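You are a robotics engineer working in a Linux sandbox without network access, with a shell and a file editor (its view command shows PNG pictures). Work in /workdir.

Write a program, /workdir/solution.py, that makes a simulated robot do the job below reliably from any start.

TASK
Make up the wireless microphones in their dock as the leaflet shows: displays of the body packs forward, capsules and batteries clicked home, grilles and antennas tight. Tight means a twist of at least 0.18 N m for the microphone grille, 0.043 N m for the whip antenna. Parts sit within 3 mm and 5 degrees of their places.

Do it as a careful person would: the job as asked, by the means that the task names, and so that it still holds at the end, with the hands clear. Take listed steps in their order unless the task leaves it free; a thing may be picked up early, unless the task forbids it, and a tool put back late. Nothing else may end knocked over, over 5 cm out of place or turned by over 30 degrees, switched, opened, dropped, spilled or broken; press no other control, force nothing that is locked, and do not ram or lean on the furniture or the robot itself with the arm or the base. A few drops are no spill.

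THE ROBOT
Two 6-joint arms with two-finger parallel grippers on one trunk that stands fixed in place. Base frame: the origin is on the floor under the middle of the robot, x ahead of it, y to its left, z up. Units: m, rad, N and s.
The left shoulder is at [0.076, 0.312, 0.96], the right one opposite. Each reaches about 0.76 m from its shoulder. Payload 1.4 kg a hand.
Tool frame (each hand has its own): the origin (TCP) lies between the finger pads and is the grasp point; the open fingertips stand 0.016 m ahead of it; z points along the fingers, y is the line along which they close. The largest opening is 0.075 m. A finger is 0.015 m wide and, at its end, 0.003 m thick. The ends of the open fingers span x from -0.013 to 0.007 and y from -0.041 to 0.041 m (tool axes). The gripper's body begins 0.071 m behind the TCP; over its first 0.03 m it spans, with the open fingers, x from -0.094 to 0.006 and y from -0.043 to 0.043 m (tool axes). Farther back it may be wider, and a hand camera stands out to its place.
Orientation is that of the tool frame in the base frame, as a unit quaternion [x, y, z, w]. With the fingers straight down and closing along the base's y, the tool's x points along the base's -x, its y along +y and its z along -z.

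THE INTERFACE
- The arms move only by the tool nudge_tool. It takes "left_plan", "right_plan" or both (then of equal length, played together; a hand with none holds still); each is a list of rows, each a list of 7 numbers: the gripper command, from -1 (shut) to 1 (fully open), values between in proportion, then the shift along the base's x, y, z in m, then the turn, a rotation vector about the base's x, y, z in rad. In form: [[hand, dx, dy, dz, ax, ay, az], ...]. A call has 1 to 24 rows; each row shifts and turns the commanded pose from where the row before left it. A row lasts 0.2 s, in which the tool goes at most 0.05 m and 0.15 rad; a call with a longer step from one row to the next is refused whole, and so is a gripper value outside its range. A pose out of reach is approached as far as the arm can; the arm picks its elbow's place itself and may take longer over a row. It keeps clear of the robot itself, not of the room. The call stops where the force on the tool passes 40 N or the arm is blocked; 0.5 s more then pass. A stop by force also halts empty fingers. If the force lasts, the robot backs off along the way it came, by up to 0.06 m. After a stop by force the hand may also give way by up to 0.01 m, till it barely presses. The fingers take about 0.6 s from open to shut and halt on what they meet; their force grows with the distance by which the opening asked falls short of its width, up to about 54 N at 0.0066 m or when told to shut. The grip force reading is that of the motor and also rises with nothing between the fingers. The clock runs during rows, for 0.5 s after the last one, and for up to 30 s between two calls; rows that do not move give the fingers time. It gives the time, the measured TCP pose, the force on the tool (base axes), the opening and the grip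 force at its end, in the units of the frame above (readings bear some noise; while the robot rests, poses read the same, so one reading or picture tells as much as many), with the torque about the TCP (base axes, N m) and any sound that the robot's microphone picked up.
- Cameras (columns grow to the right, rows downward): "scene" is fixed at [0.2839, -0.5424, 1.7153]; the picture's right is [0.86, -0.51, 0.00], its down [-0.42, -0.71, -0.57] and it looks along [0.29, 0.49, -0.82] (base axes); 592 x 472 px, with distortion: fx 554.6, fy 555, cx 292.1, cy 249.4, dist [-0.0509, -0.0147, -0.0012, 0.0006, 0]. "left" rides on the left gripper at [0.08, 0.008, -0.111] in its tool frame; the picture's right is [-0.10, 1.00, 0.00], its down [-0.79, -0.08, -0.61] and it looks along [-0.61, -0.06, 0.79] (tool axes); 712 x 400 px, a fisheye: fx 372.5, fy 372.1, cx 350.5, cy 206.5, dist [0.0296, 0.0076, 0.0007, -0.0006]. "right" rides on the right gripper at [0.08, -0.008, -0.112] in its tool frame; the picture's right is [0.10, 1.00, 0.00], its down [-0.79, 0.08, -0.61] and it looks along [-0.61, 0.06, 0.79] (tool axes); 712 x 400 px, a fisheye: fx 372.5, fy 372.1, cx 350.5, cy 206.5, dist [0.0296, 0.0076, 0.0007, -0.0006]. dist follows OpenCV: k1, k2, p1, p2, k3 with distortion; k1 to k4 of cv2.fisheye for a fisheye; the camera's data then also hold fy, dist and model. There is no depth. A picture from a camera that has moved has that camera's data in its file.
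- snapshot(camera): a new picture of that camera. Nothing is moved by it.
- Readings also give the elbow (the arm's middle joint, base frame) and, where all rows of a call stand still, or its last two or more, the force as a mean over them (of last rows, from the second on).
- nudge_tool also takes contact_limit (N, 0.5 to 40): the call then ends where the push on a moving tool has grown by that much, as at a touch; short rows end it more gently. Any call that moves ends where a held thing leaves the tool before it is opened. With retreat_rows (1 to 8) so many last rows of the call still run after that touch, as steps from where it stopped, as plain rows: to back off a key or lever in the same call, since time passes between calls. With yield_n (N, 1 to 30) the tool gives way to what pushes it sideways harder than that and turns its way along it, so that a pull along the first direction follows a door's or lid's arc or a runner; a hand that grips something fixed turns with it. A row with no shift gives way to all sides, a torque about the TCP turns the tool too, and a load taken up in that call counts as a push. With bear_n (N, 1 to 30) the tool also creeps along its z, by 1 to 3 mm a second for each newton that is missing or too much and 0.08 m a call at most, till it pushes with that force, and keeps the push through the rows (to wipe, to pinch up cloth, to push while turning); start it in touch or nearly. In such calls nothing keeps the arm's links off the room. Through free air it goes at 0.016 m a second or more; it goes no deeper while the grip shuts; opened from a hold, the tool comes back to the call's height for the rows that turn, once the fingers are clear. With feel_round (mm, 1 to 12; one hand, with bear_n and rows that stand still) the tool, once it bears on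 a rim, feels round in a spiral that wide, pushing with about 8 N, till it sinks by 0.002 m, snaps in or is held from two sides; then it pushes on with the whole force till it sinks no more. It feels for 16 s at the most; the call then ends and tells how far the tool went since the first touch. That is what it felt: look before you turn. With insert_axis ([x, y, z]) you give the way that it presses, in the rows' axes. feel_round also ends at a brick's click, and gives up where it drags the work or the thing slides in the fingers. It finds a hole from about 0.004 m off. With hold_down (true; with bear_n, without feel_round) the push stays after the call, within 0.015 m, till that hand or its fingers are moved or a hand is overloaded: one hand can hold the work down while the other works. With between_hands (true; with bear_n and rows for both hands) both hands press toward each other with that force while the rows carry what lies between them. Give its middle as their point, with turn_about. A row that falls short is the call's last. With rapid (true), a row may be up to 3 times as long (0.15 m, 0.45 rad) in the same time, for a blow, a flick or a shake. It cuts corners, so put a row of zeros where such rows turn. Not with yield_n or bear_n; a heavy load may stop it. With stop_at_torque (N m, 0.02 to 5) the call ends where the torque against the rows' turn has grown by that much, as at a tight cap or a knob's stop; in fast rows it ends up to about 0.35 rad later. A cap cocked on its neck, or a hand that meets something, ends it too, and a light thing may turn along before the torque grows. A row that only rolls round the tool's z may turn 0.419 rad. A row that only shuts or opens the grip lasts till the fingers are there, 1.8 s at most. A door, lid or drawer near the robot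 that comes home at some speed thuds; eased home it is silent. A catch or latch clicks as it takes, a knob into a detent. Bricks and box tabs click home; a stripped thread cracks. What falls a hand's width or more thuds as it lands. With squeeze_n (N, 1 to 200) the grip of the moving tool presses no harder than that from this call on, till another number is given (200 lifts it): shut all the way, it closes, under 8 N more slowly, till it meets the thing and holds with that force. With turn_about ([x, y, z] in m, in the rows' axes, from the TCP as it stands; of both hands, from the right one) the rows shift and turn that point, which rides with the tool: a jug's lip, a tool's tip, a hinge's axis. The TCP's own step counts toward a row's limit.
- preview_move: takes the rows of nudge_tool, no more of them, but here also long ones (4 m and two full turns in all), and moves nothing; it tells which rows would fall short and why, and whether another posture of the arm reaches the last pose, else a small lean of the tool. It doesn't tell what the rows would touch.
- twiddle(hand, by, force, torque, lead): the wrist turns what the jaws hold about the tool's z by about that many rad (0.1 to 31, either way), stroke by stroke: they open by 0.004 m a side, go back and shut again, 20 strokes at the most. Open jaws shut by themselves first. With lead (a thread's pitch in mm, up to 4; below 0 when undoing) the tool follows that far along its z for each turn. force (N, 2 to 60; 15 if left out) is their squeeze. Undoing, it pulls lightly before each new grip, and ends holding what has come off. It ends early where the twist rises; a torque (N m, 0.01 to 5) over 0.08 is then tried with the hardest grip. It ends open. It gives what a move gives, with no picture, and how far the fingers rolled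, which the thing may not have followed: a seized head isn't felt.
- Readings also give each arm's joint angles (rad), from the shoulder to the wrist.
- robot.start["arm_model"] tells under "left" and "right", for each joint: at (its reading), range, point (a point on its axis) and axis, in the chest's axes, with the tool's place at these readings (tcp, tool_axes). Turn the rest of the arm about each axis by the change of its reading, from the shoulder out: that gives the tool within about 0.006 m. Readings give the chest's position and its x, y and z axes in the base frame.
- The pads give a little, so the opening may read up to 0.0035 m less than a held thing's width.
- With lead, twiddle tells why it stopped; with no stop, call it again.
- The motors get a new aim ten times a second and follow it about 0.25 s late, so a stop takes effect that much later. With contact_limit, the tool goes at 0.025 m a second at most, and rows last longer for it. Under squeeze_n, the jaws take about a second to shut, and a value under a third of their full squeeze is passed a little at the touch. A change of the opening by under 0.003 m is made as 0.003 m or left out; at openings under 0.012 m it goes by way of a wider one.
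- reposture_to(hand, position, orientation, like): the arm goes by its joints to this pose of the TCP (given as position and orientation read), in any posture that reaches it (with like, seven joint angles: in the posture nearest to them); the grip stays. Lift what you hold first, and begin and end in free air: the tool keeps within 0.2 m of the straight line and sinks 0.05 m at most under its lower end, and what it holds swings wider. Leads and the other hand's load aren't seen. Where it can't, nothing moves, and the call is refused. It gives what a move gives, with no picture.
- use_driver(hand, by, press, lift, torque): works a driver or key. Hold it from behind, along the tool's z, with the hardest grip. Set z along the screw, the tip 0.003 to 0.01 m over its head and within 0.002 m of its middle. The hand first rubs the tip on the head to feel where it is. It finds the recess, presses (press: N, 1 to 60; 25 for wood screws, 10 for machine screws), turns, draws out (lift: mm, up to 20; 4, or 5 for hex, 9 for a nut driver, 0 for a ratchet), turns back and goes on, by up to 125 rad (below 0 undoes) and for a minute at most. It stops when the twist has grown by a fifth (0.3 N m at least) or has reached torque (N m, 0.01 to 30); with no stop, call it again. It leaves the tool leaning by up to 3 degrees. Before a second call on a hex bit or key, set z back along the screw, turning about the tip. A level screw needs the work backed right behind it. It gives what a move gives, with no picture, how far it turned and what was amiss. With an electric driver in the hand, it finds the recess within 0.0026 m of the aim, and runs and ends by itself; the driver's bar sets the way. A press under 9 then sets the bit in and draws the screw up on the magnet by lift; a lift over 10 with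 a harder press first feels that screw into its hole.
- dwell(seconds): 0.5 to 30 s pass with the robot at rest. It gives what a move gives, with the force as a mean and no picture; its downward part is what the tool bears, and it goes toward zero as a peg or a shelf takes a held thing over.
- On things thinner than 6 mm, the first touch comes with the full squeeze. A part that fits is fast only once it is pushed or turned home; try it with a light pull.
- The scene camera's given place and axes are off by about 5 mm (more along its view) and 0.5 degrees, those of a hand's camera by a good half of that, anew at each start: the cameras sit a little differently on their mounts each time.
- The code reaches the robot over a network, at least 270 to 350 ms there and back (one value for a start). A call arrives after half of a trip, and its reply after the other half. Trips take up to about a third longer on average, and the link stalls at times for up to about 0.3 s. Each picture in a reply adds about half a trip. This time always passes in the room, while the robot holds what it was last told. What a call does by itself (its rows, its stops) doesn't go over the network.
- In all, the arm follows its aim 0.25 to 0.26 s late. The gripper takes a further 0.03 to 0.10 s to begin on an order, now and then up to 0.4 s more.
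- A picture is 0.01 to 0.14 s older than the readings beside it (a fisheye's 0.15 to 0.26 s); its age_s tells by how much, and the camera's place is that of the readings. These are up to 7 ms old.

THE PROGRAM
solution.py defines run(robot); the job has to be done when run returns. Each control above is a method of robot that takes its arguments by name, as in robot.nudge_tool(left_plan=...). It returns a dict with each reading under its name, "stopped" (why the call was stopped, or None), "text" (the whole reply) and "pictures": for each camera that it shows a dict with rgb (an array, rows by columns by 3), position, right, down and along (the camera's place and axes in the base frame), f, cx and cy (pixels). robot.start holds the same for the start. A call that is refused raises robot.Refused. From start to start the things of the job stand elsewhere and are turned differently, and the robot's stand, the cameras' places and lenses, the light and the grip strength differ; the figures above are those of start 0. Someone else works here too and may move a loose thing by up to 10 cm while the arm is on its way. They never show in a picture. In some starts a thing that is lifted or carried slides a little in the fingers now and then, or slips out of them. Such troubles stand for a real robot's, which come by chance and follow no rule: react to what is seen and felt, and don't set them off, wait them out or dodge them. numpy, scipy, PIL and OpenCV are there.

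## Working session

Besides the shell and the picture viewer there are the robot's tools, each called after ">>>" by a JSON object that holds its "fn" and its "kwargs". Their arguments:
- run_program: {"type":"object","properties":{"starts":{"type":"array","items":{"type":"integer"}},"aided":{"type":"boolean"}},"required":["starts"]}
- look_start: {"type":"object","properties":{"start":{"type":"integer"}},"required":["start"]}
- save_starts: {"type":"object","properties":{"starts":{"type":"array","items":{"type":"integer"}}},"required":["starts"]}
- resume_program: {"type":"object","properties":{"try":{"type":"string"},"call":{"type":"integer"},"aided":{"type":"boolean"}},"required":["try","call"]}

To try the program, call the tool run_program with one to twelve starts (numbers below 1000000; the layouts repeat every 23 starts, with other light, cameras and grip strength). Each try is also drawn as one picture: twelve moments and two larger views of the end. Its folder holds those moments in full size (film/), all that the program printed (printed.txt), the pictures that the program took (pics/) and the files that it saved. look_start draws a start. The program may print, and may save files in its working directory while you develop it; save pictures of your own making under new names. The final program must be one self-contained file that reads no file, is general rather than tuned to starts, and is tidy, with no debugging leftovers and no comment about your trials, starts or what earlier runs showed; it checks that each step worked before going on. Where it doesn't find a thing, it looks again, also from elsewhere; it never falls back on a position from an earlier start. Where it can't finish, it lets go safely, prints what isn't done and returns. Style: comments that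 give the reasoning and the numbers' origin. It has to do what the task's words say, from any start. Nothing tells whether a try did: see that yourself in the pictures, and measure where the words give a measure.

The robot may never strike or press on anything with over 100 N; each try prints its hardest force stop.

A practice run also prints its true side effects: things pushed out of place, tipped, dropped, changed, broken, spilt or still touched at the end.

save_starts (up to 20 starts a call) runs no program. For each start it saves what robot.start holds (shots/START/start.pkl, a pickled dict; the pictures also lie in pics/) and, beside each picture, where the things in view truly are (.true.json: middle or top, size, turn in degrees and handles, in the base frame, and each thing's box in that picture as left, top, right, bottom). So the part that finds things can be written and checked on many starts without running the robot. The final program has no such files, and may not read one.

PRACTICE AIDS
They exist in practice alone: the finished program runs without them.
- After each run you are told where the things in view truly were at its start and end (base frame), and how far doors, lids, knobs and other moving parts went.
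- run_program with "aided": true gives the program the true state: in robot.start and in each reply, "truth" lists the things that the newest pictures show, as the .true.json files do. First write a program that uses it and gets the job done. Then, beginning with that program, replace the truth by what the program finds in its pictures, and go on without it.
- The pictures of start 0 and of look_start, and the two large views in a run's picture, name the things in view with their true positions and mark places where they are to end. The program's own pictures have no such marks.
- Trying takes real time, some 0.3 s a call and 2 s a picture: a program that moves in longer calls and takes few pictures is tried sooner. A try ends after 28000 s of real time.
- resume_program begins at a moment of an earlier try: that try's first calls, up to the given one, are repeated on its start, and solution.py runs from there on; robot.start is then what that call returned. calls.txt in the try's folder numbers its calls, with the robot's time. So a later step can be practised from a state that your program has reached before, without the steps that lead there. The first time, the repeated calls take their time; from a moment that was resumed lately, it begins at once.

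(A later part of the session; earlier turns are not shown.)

```bash
cd /workdir && cat > dev/x5.py <<'E'
def run(robot):
    global H
    robot = Spy(robot); w, arm, thing, handle, spin = restore(robot, '016', 171); H = Hands(w)
    np.set_printoptions(precision=1)
    C = shift(thing.T[:3, 3]); T0 = H.tool_for(arm, pose(rot_z(np.arctan2(thing.T[1,0], thing.T[0,0]))[:3,:3], thing.T[:3, 3]))
    at = lambda a, dz=0: C @ shift(0, 0, dz) @ rot_z(a * DEG) @ inverse(C) @ T0
    H.park(w.other(arm))
    def twist(a):
        tau = STIFFNESS * (joints_for(a.side, a.aim) - a.q); return -np.linalg.solve(jacobian(a.side, a.q).T, tau)[5]
    def arc(a, b, dz=0, **k):
        n = int(abs(b - a) / 6) + 1
        return arm.follow(arm.joints(np.array([at(x, dz) for x in np.linspace(a, b, n + 1)[1:]])), free=False, **k)
    now = 0
    for k in range(16):
        arc(now, -12, -0.003); print(k, 'T %.2f %.2f' % (arm.torque[2], twist(arm)), tr(w, thing, handle)); arm.open_to(0.059)
        if k == 15: break
        arc(-12, 60); arm.shut(10); now = 60
    H.let_go(arm, handle, spread_of(.3, (.3, .3, .1)), shift(0, 0, 0.1475)); w.look(arm); H.park(arm)
    cost, holder, grasp, (_, g, a0, a1, door) = plan_pair(w, handle, thing, handle.T); print(cost, holder.side, g, a0 / DEG, a1 / DEG, door / DEG)
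    def approach(a, T, width):
        H.travel(a, a.joints(T() @ shift(0, 0, -BACK_OFF)), width); w.look(a)
        a.follow(a.line(T() @ shift(0, 0, -0.022)), speed=0.6); a.settle(T() @ shift(0, 0, -0.022), 2 * MM, 2 * MM); w.look(a)
        a.follow(a.line(T()), speed=0.4); a.settle(T(), 1 * MM, 2 * MM)
    approach(holder, lambda: handle.T @ grasp, 0.047); holder.shut(40); print('held', holder.width, tr(w, handle))
    arm = w.other(holder); G = TURNING[GRILLE].T[g]
    approach(arm, lambda: thing.T @ rot_z(door) @ G, 0.059)
    checkpoint(robot, (w, arm, holder, thing, handle, G, a0, a1, door))
    at = lambda a, dz=0: thing.T @ rot_z(a * DEG) @ G
    a0, a1, now = a0 / DEG, a1 / DEG, door / DEG
    for sq in (5, 5, 5, 5, 5, 5, 5, 5, 7, 7, 10, 10, 14, 14, 20, 20, 30, 30, 45, 45):
        arc(now, a1); arm.shut(sq); gf = robot.last[arm.side + '_grasp_force']; said = arc(a1, a0, speed=0.7); now = a0; holder.take(robot.last)
        print('sq', sq, gf, 'T %.2f %.2f  holder %.2f %.2f' % (arm.torque[2], twist(arm), holder.torque[2], twist(holder)), 'miss', gap(arm.T, at(a0)) * 1e3, tr(w, thing, handle), said); arm.open_to(0.059)
E
dev/build.sh dev/x5.py
```

```text
(no output)
```

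>>> {"fn": "resume_program", "kwargs": {"try": "016_start17", "call": 171, "aided": true}}

```text
start 17: the program ran to its end; ended at 643 s after 164 calls; force stops 0; side effects: radio handle0 is still touched; picture: runs/020_start17/film.png
truly, at the start (base frame, m): charging dock middle [0.605, -0.018, 0.765], turned -88.0 degrees; microphone handle middle [0.477, 0.207, 0.758], turned -93.0 degrees; red channel ring middle [0.472, -0.031, 0.748], turned -81.0 degrees; microphone handle middle [0.658, 0.235, 0.758], turned -102.0 degrees; blue channel ring middle [0.409, 0.045, 0.748], turned 44.0 degrees; black body pack middle [0.696, -0.288, 0.786], turned -70.0 degrees; beige body pack middle [0.439, -0.49, 0.786], turned 59.0 degrees; microphone capsule middle [0.484, 0.026, 0.752], turned 101.0 degrees; microphone grille middle [0.455, -0.103, 0.77], turned -102.0 degrees; microphone capsule middle [0.458, 0.137, 0.752], turned 41.0 degrees; microphone grille middle [0.598, -0.286, 0.77], turned -166.0 degrees; whip antenna middle [0.489, -0.281, 0.788], turned -90.0 degrees; slim battery middle [0.422, -0.199, 0.749], turned -32.0 degrees; whip antenna middle [0.488, -0.321, 0.788], turned -90.0 degrees; slim battery middle [0.69, -0.389, 0.749], turned 143.0 degrees; parts holder middle [0.488, -0.343, 0.75], turned -90.0 degrees
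truly, at the end (base frame, m): charging dock middle [0.605, -0.018, 0.765], turned -88.0 degrees; microphone handle middle [0.607, 0.104, 0.834], turned 139.0 degrees; red channel ring middle [0.605, 0.104, 0.893], turned 149.0 degrees; microphone handle middle [0.658, 0.235, 0.758], turned -102.0 degrees; blue channel ring middle [0.409, 0.045, 0.748], turned 44.0 degrees; black body pack middle [0.696, -0.288, 0.786], turned -70.0 degrees; beige body pack middle [0.439, -0.49, 0.786], turned 59.0 degrees; microphone capsule middle [0.484, 0.026, 0.752], turned 101.0 degrees; microphone grille middle [0.604, 0.105, 0.927], turned 92.0 degrees; microphone grille middle [0.598, -0.286, 0.77], turned -166.0 degrees; whip antenna middle [0.489, -0.281, 0.788], turned -90.0 degrees; slim battery middle [0.422, -0.199, 0.749], turned -32.0 degrees; whip antenna middle [0.488, -0.321, 0.788], turned -90.0 degrees; slim battery middle [0.69, -0.389, 0.749], turned 143.0 degrees; leaflet middle [0.895, 0.056, 0.875], turned -79.0 degrees
```

```bash
cd /workdir && cat runs/020*/dbg.txt | cut -c1-190
```

```text
0 T 0.09 3.41 grille(610 103 930 y-128 t1) handle(610 104 834 y-65 t1)
1 T 0.10 3.24 grille(609 103 930 y161 t1) handle(610 104 834 y-70 t1)
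2 T 0.10 5.01 grille(608 102 930 y89 t1) handle(609 104 834 y-74 t1)
3 T 0.08 4.21 grille(609 102 930 y19 t1) handle(610 103 834 y-85 t1)
4 T 0.09 7.07 grille(610 101 929 y-53 t1) handle(610 103 834 y-90 t1)
5 T 0.05 6.76 grille(609 101 929 y-126 t1) handle(610 103 834 y-93 t1)
6 T 0.09 7.22 grille(609 102 929 y163 t1) handle(610 103 834 y-96 t1)
7 T 0.09 7.75 grille(609 102 929 y91 t1) handle(609 103 834 y-100 t1)
8 T 0.04 5.48 grille(609 102 929 y19 t1) handle(609 104 834 y-107 t1)
9 T 0.14 4.36 grille(609 102 928 y-54 t1) handle(610 103 834 y-120 t1)
10 T 0.05 5.68 grille(609 100 928 y-126 t2) handle(610 103 834 y-123 t2)
11 T 0.11 5.58 grille(610 102 928 y166 t1) handle(610 104 834 y-125 t1)
12 T 0.09 5.37 grille(609 100 928 y94 t2) handle(609 103 834 y-129 t2)
13 T 0.08 5.39 grille(609 101 928 y21 t1) handle(609 103 834 y-133 t1)
14 T 0.10 5.03 grille(610 101 928 y-52 t1) handle(610 103 834 y-139 t1)
15 T 0.06 4.94 grille(609 101 927 y-125 t1) handle(610 103 834 y-149 t1)
   look 1 [237] left 0.1s poor:battery 13/0.52
7.919920573573186 right 38 305.0 334.99999999999994 320.0
   look 2 [242] right 0.1s poor:finger 20/0.52
   look 3 [244] right 0.1s poor:grille 29/0.51
held 0.0325 handle(611 105 834 y-150 t0)
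   look 4 [251] left 0.1s poor:dock 181/0.01, black pack 83/0.00, grille 46/0.00, battery 33/0.00
   look 5 [253] left 0.2s poor:dock 159/0.21, grille 47/0.00, battery 34/0.06
CHECKPOINT 255
sq 5 6.6 T 0.11 1.18  holder 0.02 0.76 miss [ 1.9  0.6 -0.6  2.6 -4.5 -1.3] grille(612 105 927 y-153 t1) handle(611 105 834 y-149 t1) 
sq 5 6.7 T 0.13 1.44  holder -0.01 0.96 miss [ 1.9  0.3  1.7 -1.8 -6.7  7.9] grille(612 105 927 y179 t1) handle(611 105 834 y-149 t1) 
sq 5 6.4 T 0.04 1.15  holder -0.04 0.96 miss [ 1.2 -0.1  0.3  0.5 -3.8 -6.9] grille(612 105 927 y175 t1) handle(611 105 834 y-149 t1) 
sq 5 3.6 T 0.03 0.59  holder 0.04 0.99 miss [  1.9  -0.1   1.6   2.3  -4.8 -13. ] grille(612 105 927 y173 t1) handle(611 105 834 y-149 t1) 
sq 5 6.6 T 0.10 0.90  holder 0.02 0.86 miss [  2.2   0.    2.2  -1.   -8.9 -13.5] grille(612 105 927 y172 t1) handle(611 105 834 y-149 t1) 
sq 5 7.2 T 0.09 1.23  holder -0.04 1.01 miss [  1.5   0.5   1.   -4.9  -6.3 -13.2] grille(612 105 927 y172 t1) handle(611 105 834 y-149 t1) 
sq 5 7.4 T 0.07 0.94  holder -0.02 0.94 miss [  1.8   0.3   1.7  -2.6  -5.7 -11.9] grille(612 105 927 y171 t1) handle(611 105 834 y-149 t1) 
sq 5 7.2 T 0.14 0.83  holder 0.03 0.95 miss [ 1.4  0.5 -0.5  0.3 -0.2 -9.6] grille(612 104 927 y170 t1) handle(611 104 834 y-150 t1) 
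sq 7 6.7 T 0.12 0.58  holder 0.01 1.11 miss [  1.8   0.7   1.6  -3.4  -1.7 -13.1] grille(612 105 927 y170 t1) handle(611 105 834 y-150 t1) 
sq 7 7.9 T 0.14 1.18  holder -0.03 0.90 miss [ 1.8  0.1  1.1 -2.2 -4.8 -0.8] grille(612 104 927 y169 t1) handle(611 104 834 y-150 t1) 
sq 10 13.7 T 0.15 1.20  holder -0.07 0.90 miss [ 2.  -0.7  3.2 -6.6 -8.8 -4.5] grille(612 104 927 y169 t1) handle(611 104 834 y-150 t1) 
sq 10 7.2 T 0.13 1.33  holder -0.10 0.96 miss [-1.   0.5  1.1 -4.6  5.3 -3.1] grille(610 104 927 y166 t0) handle(610 104 834 y-154 t0) 
sq 14 13.7 T 0.29 1.55  holder -0.16 1.09 miss [  1.3  -0.9   3.7 -13.2  -5.9   3.9] grille(611 104 927 y166 t0) handle(610 104 834 y-154 t0) 
sq 14 13.7 T 0.23 1.12  holder -0.12 1.00 miss [-0.3 -1.2  1.1 -3.8  4.  -0.4] grille(608 104 927 y154 t0) handle(609 104 834 y-165 t0) 
sq 20 15.4 T 0.38 1.64  holder -0.29 0.93 miss [  1.9  -2.6   2.2 -11.5  -5.6  17.6] grille(607 105 927 y151 t1) handle(608 104 834 y-168 t1) 
sq 20 15.6 T 0.38 1.37  holder -0.30 0.97 miss [  2.5  -2.9   2.4 -12.   -8.5   4.9] grille(607 105 927 y150 t1) handle(608 104 834 y-169 t1) 
sq 30 31.0 T 0.23 1.40  holder -0.14 0.91 miss [ -0.4  -2.9   3.1 -15.4   1.1  -1.8] grille(605 104 927 y141 t1) handle(608 104 834 y-173 t1) 
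sq 30 26.1 T 0.24 0.97  holder -0.19 0.88 miss [  2.6  -6.9   2.9 -17.9 -10.2 -10. ] grille(601 104 927 y134 t3) handle(606 104 834 y-179 t3) 
sq 45 42.4 T 0.30 1.90  holder -0.14 1.02 miss [  3.9  -6.5   2.3 -26.9 -18.    0.7] grille(603 104 927 y120 t2) handle(607 104 834 y167 t2) 
sq 45 41.4 T 0.25 0.68  holder -0.14 1.03 miss [ 1.7 -3.9  3.  -4.2 -5.9 -8.5] grille(604 105 927 y92 t2) handle(607 104 834 y139 t2) 
```

```bash
cd /workdir && cat > dev/x5.py <<'E'
def run(robot):
    global H
    robot = Spy(robot); w, arm, holder, thing, handle, G, a0, a1, door = restore(robot, '020', 255); H = Hands(w)
    at = lambda a, dz=0: thing.T @ rot_z(a * DEG) @ G
    def arc(a, b, dz=0, **k):
        n = int(abs(b - a) / 6) + 1
        return arm.follow(arm.joints(np.array([at(x, dz) for x in np.linspace(a, b, n + 1)[1:]])), free=False, **k)
    a0, a1, now = a0 / DEG, a1 / DEG, door / DEG
    def say(tag, said=''):
        holder.take(robot.last); print(tag, 'gf', robot.last[arm.side + '_grasp_force'], robot.last[holder.side + '_grasp_force'], 'T %.2f holder %.2f' % (arm.torque[2], holder.torque[2]), 'F', arm.force, holder.force, tr(w, thing, handle), said)
    holder.shut(200)
    for sq in (5, 5, 5):
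        arc(now, a1); arm.shut(sq); said = arc(a1, a0, speed=0.7); now = a0; say('low'); arm.open_to(0.059)
    arc(now, a1); arm.shut(200); say('shut')
    for a in np.arange(a1, a0, -2.5): say('%.0f' % (a - a1), arc(a, a - 2.5))
    for k in range(4):
        arm.open_to(0.059); arc(a0, a1); arm.shut(200); say('fast', arc(a1, a0))
    w.look(arm)
E
dev/build.sh dev/x5.py
```

```text
(no output)
```

>>> {"fn": "resume_program", "kwargs": {"try": "020_start17", "call": 255, "aided": true}}

```text
start 17: the program ran to its end; ended at 549 s after 44 calls; force stops 0; side effects: radio handle0 is still touched; radio grille0 is still touched; picture: runs/021_start17/film.png
truly, at the start (base frame, m): charging dock middle [0.605, -0.018, 0.765], turned -88.0 degrees; microphone handle middle [0.477, 0.207, 0.758], turned -93.0 degrees; red channel ring middle [0.472, -0.031, 0.748], turned -81.0 degrees; microphone handle middle [0.658, 0.235, 0.758], turned -102.0 degrees; blue channel ring middle [0.409, 0.045, 0.748], turned 44.0 degrees; black body pack middle [0.696, -0.288, 0.786], turned -70.0 degrees; beige body pack middle [0.439, -0.49, 0.786], turned 59.0 degrees; microphone capsule middle [0.484, 0.026, 0.752], turned 101.0 degrees; microphone grille middle [0.455, -0.103, 0.77], turned -102.0 degrees; microphone capsule middle [0.458, 0.137, 0.752], turned 41.0 degrees; microphone grille middle [0.598, -0.286, 0.77], turned -166.0 degrees; whip antenna middle [0.489, -0.281, 0.788], turned -90.0 degrees; slim battery middle [0.422, -0.199, 0.749], turned -32.0 degrees; whip antenna middle [0.488, -0.321, 0.788], turned -90.0 degrees; slim battery middle [0.69, -0.389, 0.749], turned 143.0 degrees; parts holder middle [0.488, -0.343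, 0.75], turned -90.0 degrees
truly, at the end (base frame, m): charging dock middle [0.605, -0.018, 0.765], turned -88.0 degrees; microphone handle middle [0.606, 0.104, 0.834], turned 128.0 degrees; red channel ring middle [0.604, 0.103, 0.894], turned 138.0 degrees; microphone handle middle [0.658, 0.235, 0.758], turned -102.0 degrees; blue channel ring middle [0.409, 0.045, 0.748], turned 44.0 degrees; black body pack middle [0.696, -0.288, 0.786], turned -70.0 degrees; beige body pack middle [0.439, -0.49, 0.786], turned 59.0 degrees; microphone capsule middle [0.484, 0.026, 0.752], turned 101.0 degrees; microphone grille middle [0.603, 0.103, 0.928], turned 71.0 degrees; microphone grille middle [0.598, -0.286, 0.77], turned -166.0 degrees; whip antenna middle [0.489, -0.281, 0.788], turned -90.0 degrees; slim battery middle [0.422, -0.199, 0.749], turned -32.0 degrees; whip antenna middle [0.488, -0.321, 0.788], turned -90.0 degrees; slim battery middle [0.69, -0.389, 0.749], turned 143.0 degrees; leaflet middle [0.895, 0.056, 0.875], turned -79.0 degrees
```

```bash
cd /workdir && cat runs/021*/dbg.txt | cut -c1-190
```

```text
low gf 6.0 52.4 T 0.07 holder 0.01 F [-9.9  2.5 -2.5] [-2.5 -2.8  1.7] grille(612 105 927 y-153 t1) handle(611 105 834 y-149 t1) 
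low gf 4.8 52.7 T 0.11 holder -0.03 F [0.3 0.2 0. ] [-4.7 -2.6  2.4] grille(612 105 927 y180 t1) handle(611 105 834 y-149 t1) 
low gf 5.5 53.0 T 0.07 holder -0.04 F [-4.6  0.2  1.1] [-1.8 -1.7  1.8] grille(612 105 927 y175 t1) handle(611 105 834 y-149 t1) 
shut gf 53.9 52.4 T -0.25 holder 0.04 F [ 2.7 -0.1  3.6] [-4.8 -1.9  3.6] grille(612 106 927 y176 t1) handle(611 105 834 y-148 t1) 
0 gf 53.8 52.9 T 0.10 holder -0.08 F [ 1.6 -0.9 -0.1] [-1.6 -0.3  1.6] grille(612 106 927 y176 t1) handle(611 105 834 y-149 t1) 
-2 gf 54.5 52.8 T 0.47 holder -0.33 F [ 9.7 -5.7  1.9] [-2.  -0.6  0.3] grille(612 106 927 y174 t1) handle(611 105 834 y-149 t1) 
-5 gf 53.9 52.7 T 0.46 holder -0.29 F [ 4.9 -3.5  1.8] [-2.4 -1.7  2.1] grille(612 106 927 y172 t1) handle(611 105 834 y-149 t1) 
-8 gf 54.0 52.7 T 0.49 holder -0.36 F [ 5.  -4.1  0.9] [-2.2 -1.   1.4] grille(612 106 927 y169 t1) handle(611 105 834 y-149 t1) 
-10 gf 54.3 53.1 T 0.58 holder -0.44 F [-1.1 -1.3  1.8] [-1.8  0.1  1.5] grille(612 105 927 y167 t1) handle(611 105 834 y-149 t1) 
-12 gf 54.0 52.4 T 0.66 holder -0.52 F [-4.1 -0.6  0.7] [-2.4 -0.1  1.3] grille(612 105 927 y165 t1) handle(611 105 834 y-149 t1) 
-15 gf 54.1 52.6 T 0.69 holder -0.59 F [-5.6 -1.2 -0.1] [-2.4  0.   1.8] grille(612 105 927 y163 t1) handle(611 104 834 y-149 t1) 
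-18 gf 53.7 53.4 T 0.77 holder -0.67 F [ 0.4 -2.8  2.2] [-1.7  1.1  0.9] grille(612 104 927 y161 t1) handle(611 104 834 y-151 t1) 
-20 gf 54.2 53.2 T 0.62 holder -0.54 F [-3.4 -1.3  1.9] [0.1 0.  0.2] grille(612 103 927 y157 t1) handle(610 104 834 y-154 t1) 
-22 gf 53.8 52.6 T 0.62 holder -0.52 F [-9.7  0.7  0.5] [ 0.3 -0.4  1.3] grille(612 103 927 y154 t1) handle(610 104 834 y-157 t1) 
-25 gf 54.5 51.0 T 0.48 holder -0.35 F [-7.9 -1.6 -0.9] [0.4 1.3 0.3] grille(612 103 927 y151 t1) handle(610 103 834 y-160 t1) 
-28 gf 54.0 49.1 T 0.28 holder -0.18 F [ 4.2 -2.9  2.5] [-1.3 -1.4 -0.3] grille(612 102 927 y148 t1) handle(610 103 834 y-163 t1) 
fast gf 53.4 51.5 T 0.71 holder -0.64 F [-7.1 -1.5 -0.8] [-0.6  0.   0.2] grille(610 102 928 y122 t1) handle(609 103 834 y178 t1) 
fast gf 54.2 48.6 T 0.82 holder -0.70 F [-9.5 -1.5 -1.2] [-1.4  0.1  0.8] grille(605 104 927 y102 t1) handle(608 104 834 y158 t1) 
fast gf 49.8 51.3 T 0.78 holder -0.68 F [-2.6 -2.9  0.1] [-1.2  1.1  1.2] grille(604 102 927 y91 t2) handle(607 103 834 y147 t2) 
fast gf 54.0 47.7 T 0.91 holder -0.71 F [-2.8 -3.4  0.2] [ 0.2  0.9 -0.9] grille(603 103 927 y72 t2) handle(606 104 834 y128 t2) 
   look 1 [299] left 0.3s poor:dock 75/0.00, red ring 20/0.55, grille 42/0.52, battery 13/0.55, holder 40/0.14
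```

```bash
cd /workdir
cat > dev/x6.py <<'E'
def probe(arm, seat, heights, *watch, **kw):
    thing = arm.load
    for h in heights:
        said = arm.follow(arm.line(H.tool_for(arm, seat() @ shift(0, 0, h * MM))), speed=0.25, free=False, rest=2, **kw)
        print('   aim %.0f at' % h, gap(thing.T, seat()) * 1e3, 'F', robot_.last[arm.side + '_mean force'], 'w %.1f' % (arm.width * 1e3), tr(H.world, thing, *watch), said)
    return said
def survey(w, robot):
    for arm, s in zip(w.arms, (1, -1)):
        for hd, r, z, t, roll in ((-0.5, 0.36, 0.97, 15, 0), (-0.55, 0.45, 0.96, 35, -0.5), (0.1, 0.42, 0.95, 25, -0.7), (-0.6, 0.54, 0.93, 50, 0.1)):
            T = shift(BASE[arm.side][0] + r * np.cos(hd), BASE[arm.side][1] + s * r * np.sin(hd), z) @ leaning(s * (hd + roll), t * DEG)
            H.travel(arm, arm.joints(T)); v = w.snap(arm); things_from_truth(w, robot.truth); w.look(arm, v)
        H.park(arm)
def run(robot):
    global H, robot_
    robot_ = robot = Spy(robot); w = World(robot); H = Hands(w); things_from_truth(w, robot.truth)
    survey(w, robot)
    dock = w.all(DOCK)[0]; pack = w.all(BLACK_PACK)[0]
    base = lambda: dock.T @ shift(POCKETS[0][0] * MM, (POCKETS[0][1] - 2) * MM, 0.010)
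    arm, spin = H.fetch(pack, base, 0.036, 40)
    seat = lambda: base() @ spin
    H.enter(arm, seat, 0.036, 0.7 * MM); checkpoint(robot, (w, arm, pack, dock, spin))
    probe(arm, seat, (30, 20, 10, 4, 0, -4, -8), dock)
    H.let_go(arm, dock, spread_of((1, 1, 3), (.5, .5, 1))); w.look(arm); print(vs_truth(w, pack), pack.local[:3, 3] * 1e3)
    w.look(w.other(arm)); print(pack.local[:3, 3] * 1e3)
    thing = w.all(ANTENNA)[0]
    base = lambda: pack.T @ shift(0.0215, 0, 0.081)
    arm, spin = H.fetch(thing, base, 0.008, 15)
    seat = lambda: base() @ spin
    H.enter(arm, seat, 0.008, 0.5 * MM); checkpoint(robot, (w, arm, thing, pack, spin))
    probe(arm, seat, (6, 3, 0, -3), pack)
    w.look(arm); w.look(w.other(arm))
    checkpoint(robot, (w, arm, thing, pack, spin))
E
dev/build.sh dev/x6.py
```

```text
(no output)
```

>>> {"fn": "run_program", "kwargs": {"starts": [17], "aided": true}}

```text
start 17: the program ran to its end; ended at 131 s after 81 calls; force stops 0; side effects: radio aerial0 is still touched; picture: runs/022_start17/film.png
truly, at the start (base frame, m): charging dock middle [0.605, -0.018, 0.765], turned -88.0 degrees; microphone handle middle [0.477, 0.207, 0.758], turned -93.0 degrees; red channel ring middle [0.472, -0.031, 0.748], turned -81.0 degrees; microphone handle middle [0.658, 0.235, 0.758], turned -102.0 degrees; blue channel ring middle [0.409, 0.045, 0.748], turned 44.0 degrees; black body pack middle [0.696, -0.288, 0.786], turned -70.0 degrees; beige body pack middle [0.439, -0.49, 0.786], turned 59.0 degrees; microphone capsule middle [0.484, 0.026, 0.752], turned 101.0 degrees; microphone grille middle [0.455, -0.103, 0.77], turned -102.0 degrees; microphone capsule middle [0.458, 0.137, 0.752], turned 41.0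 degrees; microphone grille middle [0.598, -0.286, 0.77], turned -166.0 degrees; whip antenna middle [0.489, -0.281, 0.788], turned -90.0 degrees; slim battery middle [0.422, -0.199, 0.749], turned -32.0 degrees; whip antenna middle [0.488, -0.321, 0.788], turned -90.0 degrees; slim battery middle [0.69, -0.389, 0.749], turned 143.0 degrees; parts holder middle [0.488, -0.343, 0.75], turned -90.0 degrees
truly, at the end (base frame, m): charging dock middle [0.605, -0.018, 0.765], turned -88.0 degrees; microphone handle middle [0.477, 0.207, 0.758], turned -93.0 degrees; red channel ring middle [0.472, -0.031, 0.748], turned -81.0 degrees; microphone handle middle [0.658, 0.235, 0.758], turned -102.0 degrees; blue channel ring middle [0.409, 0.045, 0.748], turned 44.0 degrees; black body pack middle [0.576, -0.05, 0.802], turned -70.0 degrees; beige body pack middle [0.439, -0.49, 0.786], turned 59.0 degrees; microphone capsule middle [0.484, 0.026, 0.752], turned 101.0 degrees; microphone grille middle [0.455, -0.103, 0.77], turned -102.0 degrees; microphone grille middle [0.598, -0.286, 0.77], turned -166.0 degrees; whip antenna middle [0.619, -0.062, 0.905], turned -68.0 degrees; slim battery middle [0.422, -0.199, 0.749], turned -32.0 degrees; whip antenna middle [0.488, -0.321, 0.788], turned -90.0 degrees; slim battery middle [0.69, -0.389, 0.749], turned 143.0 degrees; leaflet middle [0.895, 0.056, 0.875], turned -79.0 degrees; parts holder middle [0.488, -0.343, 0.75], turned -90.0 degrees
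```

```bash
cd /workdir && cat runs/022*/dbg.txt | grep -v "look.*s $" | cut -c1-190
```

```text
   look 4 [8] left 0.0s poor:finger 20/0.55
  leg right tilt 60 g 16 cost 0.6 1.5 to [610.9 -47.4 751.9]
   shut: width 63.7 (want 64.0) miss [-0.7 -0.2 -0.5 -1.2  2.9  4.6]
   in hand [-1.  -0.  -0.1  6.7 -7.1  9.6] width 63.7
   look 13 [30] left 0.3s poor:finger 13/0.55
   look 14 [35] left 0.3s poor:dock 342/0.57, finger 12/0.36
   line up [-0.8  1.6 -2.  -1.   1.4  5.6] black (611 -42 834 y-88 t0)
   look 16 [40] left 0.2s poor:dock 342/0.59, finger 12/0.53
   line up [-1.2  1.5 -0.1 -0.1  1.8 -3.7] black (611 -43 836 y-88 t0)
   look 18 [46] left 0.3s poor:dock 344/0.58, finger 11/0.42
   line up [-0.2  0.8 -0.1  1.3  4.6 -0.6] black (612 -44 835 y-88 t1)
CHECKPOINT 47
   aim 30 at [  2.8   2.8  36.2  11.  -11.2  -0.7] F [0.37, 0.38, 0.82] w 63.7 black (615 -42 832 y-88 t1) dock(605 -18 765 y-88 t0) 
   aim 20 at [  8.6   6.4  35.8  26.6 -40.    0.6] F [-1.25, -0.46, 2.49] w 63.7 black (619 -40 832 y-87 t3) dock(605 -18 765 y-88 t0) 
   aim 10 at [ 10.4   7.2  35.2  29.6 -47.1  -0.1] F [-5.56, -1.91, 6.54] w 63.7 black (621 -39 832 y-87 t3) dock(605 -18 765 y-88 t0) 
   aim 4 at [ 12.6   7.   35.1  24.9 -62.   -3.2] F [-3.67, -0.46, 7.39] w 63.7 black (622 -38 832 y-88 t2) dock(605 -18 765 y-88 t0) 
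   aim 0 at [ 13.1   7.1  34.9  24.1 -67.8  -4.1] F [-5.93, -1.85, 7.39] w 63.7 black (622 -38 832 y-88 t2) dock(605 -18 765 y-88 t0) 
   aim -4 at [ 14.3   7.6  34.6  22.9 -72.6  -9.5] F [-8.74, -2.95, 7.89] w 63.7 black (622 -38 832 y-88 t1) dock(605 -18 765 y-88 t0) 
   aim -8 at [ 17.2   8.3  34.4  22.  -84.3  -8.2] F [-8.44, -2.76, 9.02] w 63.7 black (624 -38 832 y-88 t1) dock(605 -18 765 y-88 t0) 
   look 20 [57] right 0.2s poor:black pack 179/0.37
true black pack c=[0.576, -0.05, 0.802] z=[0.788, 0.816] yaw -70.0 tilt 90; est-true [50.1 12.4 28.9] [22.2 23.5 44.4]
   look 21 [58] left 0.3s poor:dock 342/0.46, black pack 60/0.34, beige pack 14/0.14, antenna 27/0.16, antenna 25/0.03
[22.2 23.5 44.4]
  leg right tilt 55 g 119 cost 0.8 0.8 to [621.2 -59.  866.6]
   look 22 [62] right 0.3s poor:black pack 76/0.42, battery 35/0.59
   look 23 [64] right 0.3s poor:black pack 74/0.44, finger 19/0.55
   shut: width 12.3 (want 12.8) miss [  2.2  -0.4  -0.    7.5 -11.2  -0. ]
   look 24 [68] right 0.3s poor:black pack 82/0.38, grille 27/0.59
   in hand [ 0.5 -0.1 -1.9 -2.1  7.9  3.2] width 12.3
   look 25 [70] right 0.2s poor:handle 119/0.54, black pack 256/0.42
   look 26 [72] left 0.3s poor:black pack 146/0.12, finger 45/0.47
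   look 27 [74] left 0.3s poor:black pack 153/0.13, beige pack 49/0.52, finger 45/0.52
   look 28 [75] right 0.2s poor:black pack 190/0.30
   line up [ 0.6 -0.   0.5 -0.2  3.7 -0.8] antenn(618 -64 920 y-68 t5)
CHECKPOINT 75
   aim 6 at [-1.1 -0.2  5.   2.8 -2.4 -2.2] F [-1.07, -1.13, 1.76] w 12.3 antenn(617 -64 913 y-68 t5) black (576 -50 802 y-70 t90) 
   aim 3 at [-1.3  0.1 -0.   0.3  4.7 -0.7] F [-5.4, -2.5, 0.86] w 12.3 antenn(617 -63 908 y-68 t5) black (576 -50 802 y-70 t90) 
   aim 0 at [-1.1  0.3 -3.5 -0.5  8.7 -0.7] F [-3.59, -1.98, 0.76] w 12.3 antenn(618 -63 905 y-68 t5) black (576 -50 802 y-70 t90) 
   aim -3 at [ 1.1  1.2 -2.8  4.4 -9.5  2.7] F [1.51, 0.62, 1.49] w 12.3 antenn(619 -62 905 y-68 t6) black (576 -50 802 y-70 t90) 
   look 29 [80] right 0.2s poor:black pack 212/0.45
   look 30 [81] left 0.2s poor:black pack 139/0.12, beige pack 48/0.35, finger 44/0.53
CHECKPOINT 81
```

```bash
cd /workdir && python3 dev/ovs.py 022 2 2 180,100,532,400 18 19 11 20
```

```text
(no output)
```

View /workdir/view/a.png

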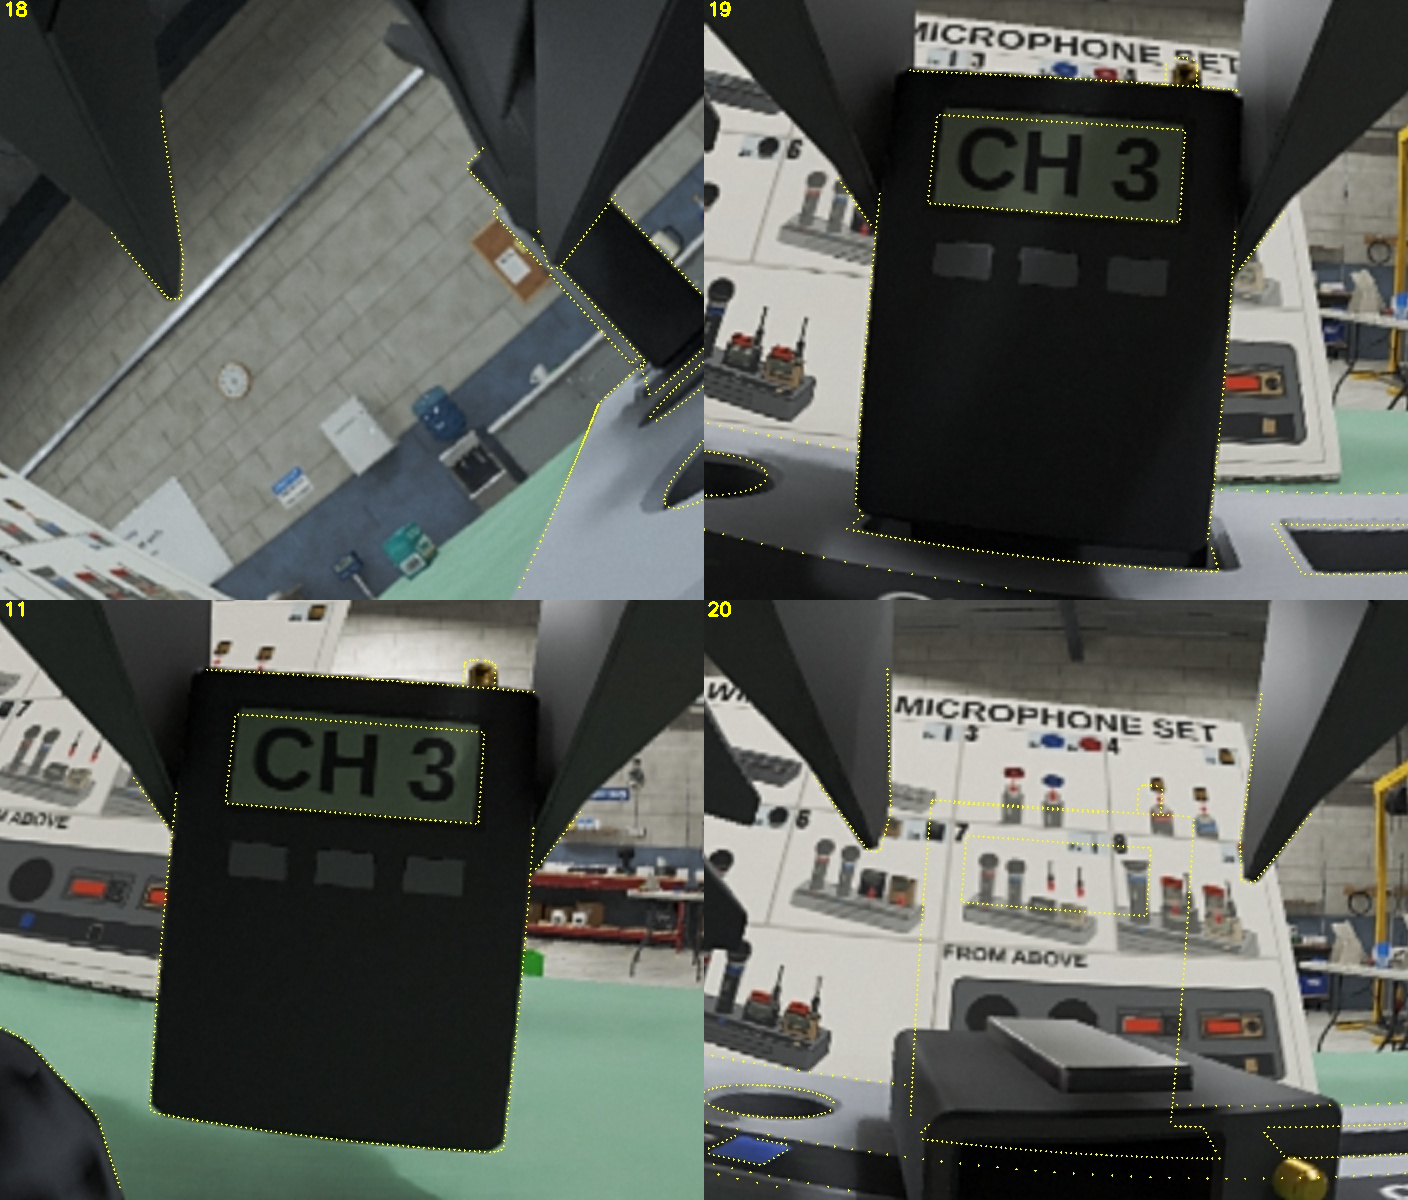

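```bash
cd /workdir && sed -i 's/(0.16, 0.2, 0.25, 0.31, 0.4),/(0.13, 0.16, 0.2, 0.25, 0.31, 0.4),/' src/e_world.py && cat > dev/common.py <<'E'
def probe(arm, seat, heights, *watch, **kw):
    thing = arm.load
    for h in heights:
        said = arm.follow(arm.line(H.tool_for(arm, seat() @ shift(0, 0, h * MM))), speed=0.25, free=False, rest=2, **kw)
        print('   aim %.0f at' % h, gap(thing.T, seat()) * 1e3, 'F', arm.robot.last[arm.side + '_mean force'], 'w %.1f' % (arm.width * 1e3), tr(H.world, thing, *watch), said)
    return said
def survey(w, robot):
    for arm, s in zip(w.arms, (1, -1)):
        for hd, r, z, t, roll in ((-0.5, 0.36, 0.97, 15, 0), (-0.55, 0.45, 0.96, 35, -0.5), (0.1, 0.42, 0.95, 25, -0.7), (-0.6, 0.54, 0.93, 50, 0.1)):
            T = shift(BASE[arm.side][0] + r * np.cos(hd), BASE[arm.side][1] + s * r * np.sin(hd), z) @ leaning(s * (hd + roll), t * DEG)
            H.travel(arm, arm.joints(T)); v = w.snap(arm); things_from_truth(w, robot.truth); w.look(arm, v)
        H.park(arm)
E
cat > dev/x7.py <<'E'
def run(robot):
    global H
    robot = Spy(robot); w = World(robot); H = Hands(w); things_from_truth(w, robot.truth)
    survey(w, robot)
    dock = w.all(DOCK)[0]
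    jobs = [(place(dock.T, (x * MM, 0, 0.046)), (80, 55, 35)) for x in (-122, -46, 32, 112)]
    for shape in (HANDLE, RED_RING, CAPSULE, GRILLE, BEIGE_PACK, BLACK_PACK, ANTENNA, BATTERY):
        for t in w.all(shape)[:2 if shape is CAPSULE else 1]: jobs.append((t.middle, (80, 40, 25, 20, 20)))
    jobs.append((place(w.all(HOLDER)[0].T, (0.03, 0, 0.016)), (80,)))
    for arm in w.arms:
        for p, elevations in jobs:
            if (p[1] > 0.03) != (arm.side == 'left'): continue
            used = []
            for el in elevations:
                ok = H.go_and_view(arm, [p], lambda a, e, d: 25 * d + 4 * np.abs(e - el * DEG) + sum(2.5 * np.exp(-(wrap(a - u) / 0.7) ** 2) for u in used))
                v = arm.camera.T[:3, 3] - p
                if el < 70: used.append(np.arctan2(v[1], v[0]))
                print(ok, p * 1e3, 'd %.0f el %.0f az %.0f' % (np.linalg.norm(v) * 1e3, np.arcsin(unit(v)[2]) / DEG, np.arctan2(v[1], v[0]) / DEG)); w.look(arm)
        H.park(arm)
E
dev/build.sh dev/common.py dev/x7.py
```

```text
(no output)
```

>>> {"fn": "run_program", "kwargs": {"starts": [21], "aided": true}}

```text
start 21: the program ran to its end; ended at 392 s after 148 calls; force stops 0; side effects: none; picture: runs/023_start21/film.png
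truly, at the start (base frame, m): charging dock middle [0.505, 0.052, 0.765], turned -86.0 degrees; microphone handle middle [0.529, 0.254, 0.758], turned -91.0 degrees; red channel ring middle [0.384, 0.125, 0.748], turned -10.0 degrees; microphone handle middle [0.47, 0.351, 0.758], turned -101.0 degrees; blue channel ring middle [0.374, 0.036, 0.748], turned -19.0 degrees; black body pack middle [0.666, -0.385, 0.786], turned -41.0 degrees; beige body pack middle [0.649, -0.277, 0.786], turned 139.0 degrees; microphone capsule middle [0.536, -0.173, 0.752], turned -172.0 degrees; microphone grille middle [0.394, -0.139, 0.77], turned 159.0 degrees; microphone capsule middle [0.607, 0.139, 0.752], turned -84.0 degrees; microphone grille middle [0.559, -0.262, 0.77], turned -64.0 degrees; whip antenna middle [0.47, -0.216, 0.788], turned -97.0 degrees; slim battery middle [0.368, -0.268, 0.749], turned -52.0 degrees; whip antenna middle [0.465, -0.256, 0.788], turned -97.0 degrees; slim battery middle [0.471, -0.449, 0.749], turned 77.0 degrees; parts holder middle [0.462, -0.278, 0.75], turned -97.0 degrees
truly, at the end (base frame, m): charging dock middle [0.505, 0.052, 0.765], turned -86.0 degrees; microphone handle middle [0.529, 0.254, 0.758], turned -91.0 degrees; red channel ring middle [0.384, 0.125, 0.748], turned -10.0 degrees; microphone handle middle [0.47, 0.351, 0.758], turned -101.0 degrees; blue channel ring middle [0.374, 0.036, 0.748], turned -19.0 degrees; black body pack middle [0.666, -0.385, 0.786], turned -41.0 degrees; beige body pack middle [0.649, -0.277, 0.786], turned 139.0 degrees; microphone capsule middle [0.536, -0.173, 0.752], turned -172.0 degrees; microphone grille middle [0.394, -0.139, 0.77], turned 159.0 degrees; microphone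 capsule middle [0.607, 0.139, 0.752], turned -84.0 degrees; microphone grille middle [0.53, -0.344, 0.77], turned -64.0 degrees; whip antenna middle [0.47, -0.216, 0.788], turned -97.0 degrees; slim battery middle [0.368, -0.268, 0.749], turned -52.0 degrees; whip antenna middle [0.465, -0.256, 0.788], turned -97.0 degrees; slim battery middle [0.471, -0.449, 0.749], turned 77.0 degrees; parts holder middle [0.462, -0.278, 0.75], turned -97.0 degrees
```

```bash
cd /workdir && cat runs/023*/dbg.txt | tail -n +9 | paste - - | sed 's/   look//; s/True//; s/  */ /g' | cut -c1-140
```

```text
 [494.6 174.3 788. ] d 200 el 80 az 106	 9 [20] left 0.1s poor:handle 74/0.57
 [494.6 174.3 788. ] d 161 el 50 az 119	 10 [22] left 0.1s 
 [494.6 174.3 788. ] d 160 el 35 az -150	 11 [24] left 0.1s poor:handle 90/0.53
 [500.4 98.5 787.9] d 200 el 79 az 133	 12 [27] left 0.1s 
 [500.4 98.5 787.9] d 160 el 51 az 105	 13 [29] left 0.1s poor:grille 10/0.40, finger 14/0.57
 [500.4 98.5 787.9] d 160 el 35 az -150	 14 [31] left 0.1s 
 [527.1 245.4 758.1] d 200 el 80 az 120	 15 [34] left 0.2s poor:dock 205/0.56, handle 229/0.33, finger 43/0.42
False [527.1 245.4 758.1] d 199 el 80 az 121	 16 [35] left 0.2s poor:dock 205/0.59, handle 226/0.36, finger 43/0.44
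 [527.1 245.4 758.1] d 201 el 36 az -135	 17 [38] left 0.1s poor:dock 189/0.57
 [527.1 245.4 758.1] d 200 el 20 az 76	 18 [41] left 0.1s 
False [527.1 245.4 758.1] d 199 el 20 az 75	 19 [42] left 0.1s 
False [383.3 125.5 748. ] d 365 el 12 az 58	 20 [43] left 0.1s 
 [383.3 125.5 748. ] d 159 el 35 az 165	 21 [45] left 0.1s poor:finger 50/0.50
 [383.3 125.5 748. ] d 160 el 20 az -135	 22 [47] left 0.1s poor:finger 43/0.52
 [383.3 125.5 748. ] d 159 el 20 az 74	 23 [50] left 0.3s poor:holder 38/0.42, finger 38/0.53
 [383.3 125.5 748. ] d 162 el 20 az 120	 24 [52] left 0.1s 
 [606.6 138.7 752. ] d 201 el 80 az 134	 25 [54] left 0.1s poor:dock 121/0.54, finger 49/0.51
 [606.6 138.7 752. ] d 160 el 35 az 165	 26 [56] left 0.1s 
 [606.6 138.7 752. ] d 161 el 20 az 75	 27 [58] left 0.2s poor:dock 173/0.43
 [606.6 138.7 752. ] d 200 el 35 az -120	 28 [61] left 0.1s 
 [606.6 138.7 752. ] d 198 el 20 az 121	 29 [63] left 0.1s 
 [506.3 20.7 787.9] d 198 el 80 az -161	 30 [66] right 0.1s poor:finger 42/0.36
 [506.3 20.7 787.9] d 159 el 50 az -90	 31 [69] right 0.2s poor:handle 86/0.43
 [506.3 20.7 787.9] d 160 el 34 az 165	 32 [71] right 0.1s 
 [512.5 -59. 787.9] d 199 el 80 az 149	 33 [73] right 0.2s poor:beige pack 16/0.53, grille 28/0.19
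 [512.5 -59. 787.9] d 161 el 50 az -105	 34 [76] right 0.2s poor:finger 37/0.43
 [512.5 -59. 787.9] d 161 el 35 az 165	 35 [78] right 0.2s poor:beige pack 45/0.36
 [ 534.9 -172.6 752. ] d 200 el 80 az -106	 36 [80] right 0.1s poor:dock 233/0.51
 [ 534.9 -172.6 752. ] d 159 el 35 az -166	 37 [82] right 0.1s 
 [ 534.9 -172.6 752. ] d 163 el 35 az -106	 38 [84] right 0.3s poor:capsule 89/0.56, finger 48/0.33
 [ 534.9 -172.6 752. ] d 201 el 20 az 150	 39 [87] right 0.2s poor:dock 107/0.53
 [ 534.9 -172.6 752. ] d 201 el 35 az 91	 40 [89] right 0.2s poor:dock 198/0.39, finger 37/0.60
False [ 393.8 -138.6 770. ] d 214 el 27 az 43	 41 [90] right 0.3s poor:dock 198/0.42, battery 14/0.42, finger 37/0.60
False [ 393.8 -138.6 770. ] d 214 el 27 az 43	 42 [91] right 0.4s poor:dock 198/0.40, battery 14/0.42
False [ 393.8 -138.6 770. ] d 215 el 27 az 43	 43 [92] right 0.4s poor:dock 197/0.47, battery 14/0.42
 [ 393.8 -138.6 770. ] d 196 el 21 az 164	 44 [94] right 0.1s poor:finger 48/0.57
 [ 393.8 -138.6 770. ] d 200 el 20 az -106	 45 [96] right 0.1s 
 [ 649. -276.8 786.5] d 199 el 65 az -148	 46 [98] right 0.2s poor:leaflet 45/0.43, finger 45/0.50
 [ 649. -276.8 786.5] d 197 el 35 az -165	 47 [100] right 0.2s poor:leaflet 31/0.38
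 [ 649. -276.8 786.5] d 159 el 20 az 136	 48 [102] right 0.1s 
 [ 649. -276.8 786.5] d 198 el 20 az -105	 49 [104] right 0.2s poor:beige pack 191/0.37
 [ 649. -276.8 786.5] d 159 el 20 az 136	 50 [107] right 0.1s 
 [ 666.6 -385.7 786.5] d 200 el 65 az -136	 51 [110] right 0.1s poor:leaflet 72/0.38
 [ 666.6 -385.7 786.5] d 127 el 21 az 135	 52 [113] right 0.0s 
 [ 666.6 -385.7 786.5] d 199 el 20 az -151	 53 [116] right 0.2s 
 [ 666.6 -385.7 786.5] d 160 el 19 az 151	 54 [118] right 0.0s 
 [ 666.6 -385.7 786.5] d 198 el 20 az -120	 55 [120] right 0.1s poor:finger 23/0.51
 [ 469.3 -216.3 788. ] d 130 el 80 az -116	 56 [122] right 0.2s poor:dock 69/0.40, beige pack 80/0.52, grille 119/0.57, grille 122/0.01, ant
 [ 469.3 -216.3 788. ] d 130 el 34 az -135	 57 [124] right 0.5s poor:grille 118/0.04
 [ 469.3 -216.3 788. ] d 131 el 20 az 105	 58 [127] right 0.2s poor:grille 90/0.05
 [ 469.3 -216.3 788. ] d 133 el 20 az -74	 59 [130] right 0.4s poor:capsule 79/0.48, grille 41/0.07, finger 21/0.54
 [ 469.3 -216.3 788. ] d 159 el 20 az 135	 60 [133] right 0.3s poor:dock 90/0.52, black pack 28/0.59, grille 77/0.09
False [ 368.1 -268.3 749. ] d 184 el 31 az 92	 61 [134] right 0.3s poor:dock 89/0.54, grille 75/0.09
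 [ 368.1 -268.3 749. ] d 158 el 35 az -150	 62 [136] right 0.3s poor:grille 25/0.13
 [ 368.1 -268.3 749. ] d 158 el 20 az 105	 63 [138] right 0.1s poor:grille 10/0.28
 [ 368.1 -268.3 749. ] d 158 el 20 az -91	 64 [141] right 0.1s 
 [ 368.1 -268.3 749. ] d 161 el 21 az 150	 65 [144] right 0.2s poor:grille 15/0.48, finger 38/0.34
 [ 458.3 -307.7 758. ] d 201 el 80 az -92	 66 [147] right 0.2s poor:dock 18/0.00, capsule 25/0.44, grille 62/0.00
```

```bash
cd /workdir && cat > dev/rect.py <<'E'
# rect.py RUN cols px_per_mm  idx:shape:plane:u0,u1,v0,v1 ...   plane z46 (u=x,v=y) | y-12 (u=x,v=z) | x32 (u=y,v=z) | f (facing camera, through the axis)
from crops import *
def rect(e,name,plane,box,k):
    v=View(e['picture'],e['T']); B=[(s,T) for s,T in bodies_of(e) if s.name.startswith(name)]
    s,T=min(B,key=lambda b:np.linalg.norm(v.project(place(b[1],b[0].centre))-(350,115))+1e3*np.linalg.norm(place(b[1],b[0].centre)-v.eye))
    u0,u1,v0,v1=box; U,V=np.meshgrid(np.arange(u0,u1,1/k)+.5/k,np.arange(v1,v0,-1/k)-.5/k)
    if plane=='f':
        d=place(inverse(T),v.eye); T=T@rot_z(np.arctan2(d[1],d[0])+np.pi/2); plane='y0'
    c=float(plane[1:])+0*U; P=np.stack({'z':(U,V,c),'y':(U,c,V),'x':(c,U,V)}[plane[0]],-1)*MM
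    im=cv2.remap(v.rgb,v.project(P@T[:3,:3].T+T[:3,3]).astype(np.float32),None,cv2.INTER_CUBIC); im=(255*(im/255.)**0.7).astype(np.uint8)
    for u in range(int(np.ceil(u0/5))*5,int(u1),5):
        for w in range(int(np.ceil(v0/5))*5,int(v1),5): cv2.circle(im,(int((u-u0)*k),int((v1-w)*k)),1 if u%10 or w%10 else 2,(0,255,255) if u%10 or w%10 else (255,0,255),-1)
        if u%10==0: cv2.putText(im,str(u),(int((u-u0)*k)-8,10),0,.35,(255,255,0),1)
    for w in range(int(np.ceil(v0/10))*10,int(v1),10): cv2.putText(im,str(w),(0,int((v1-w)*k)+4),0,.35,(255,255,0),1)
    return im
if __name__=='__main__':
    d=sorted(glob.glob(f'runs/{sys.argv[1]}*'))[-1]; cols=int(sys.argv[2]); ims=[]
    for a in sys.argv[4:]:
        i,name,plane,box=a.split(':'); ims.append(rect(pickle.load(open(f'{d}/ov/{int(i):03d}.pkl','rb')),name,plane,[float(x) for x in box.split(',')],float(sys.argv[3])))
    rows=[ims[i:i+cols] for i in range(0,len(ims),cols)]
    rows=[np.hstack([np.pad(m,((0,max(x.shape[0] for x in r)-m.shape[0]),(0,2),(0,0))) for m in r]) for r in rows]
    cv2.imwrite('view/a.png',np.vstack([np.pad(r,((0,2),(0,max(x.shape[1] for x in rows)-r.shape[1]),(0,0))) for r in rows])[...,::-1])
E
python3 dev/rect.py 023 2 4 9:dock:z46:-170,0,-55,55 30:dock:z46:-10,170,-55,55 12:dock:z46:-90,80,-55,55 33:dock:z46:-10,170,-55,55
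```

```text
(no output)
```

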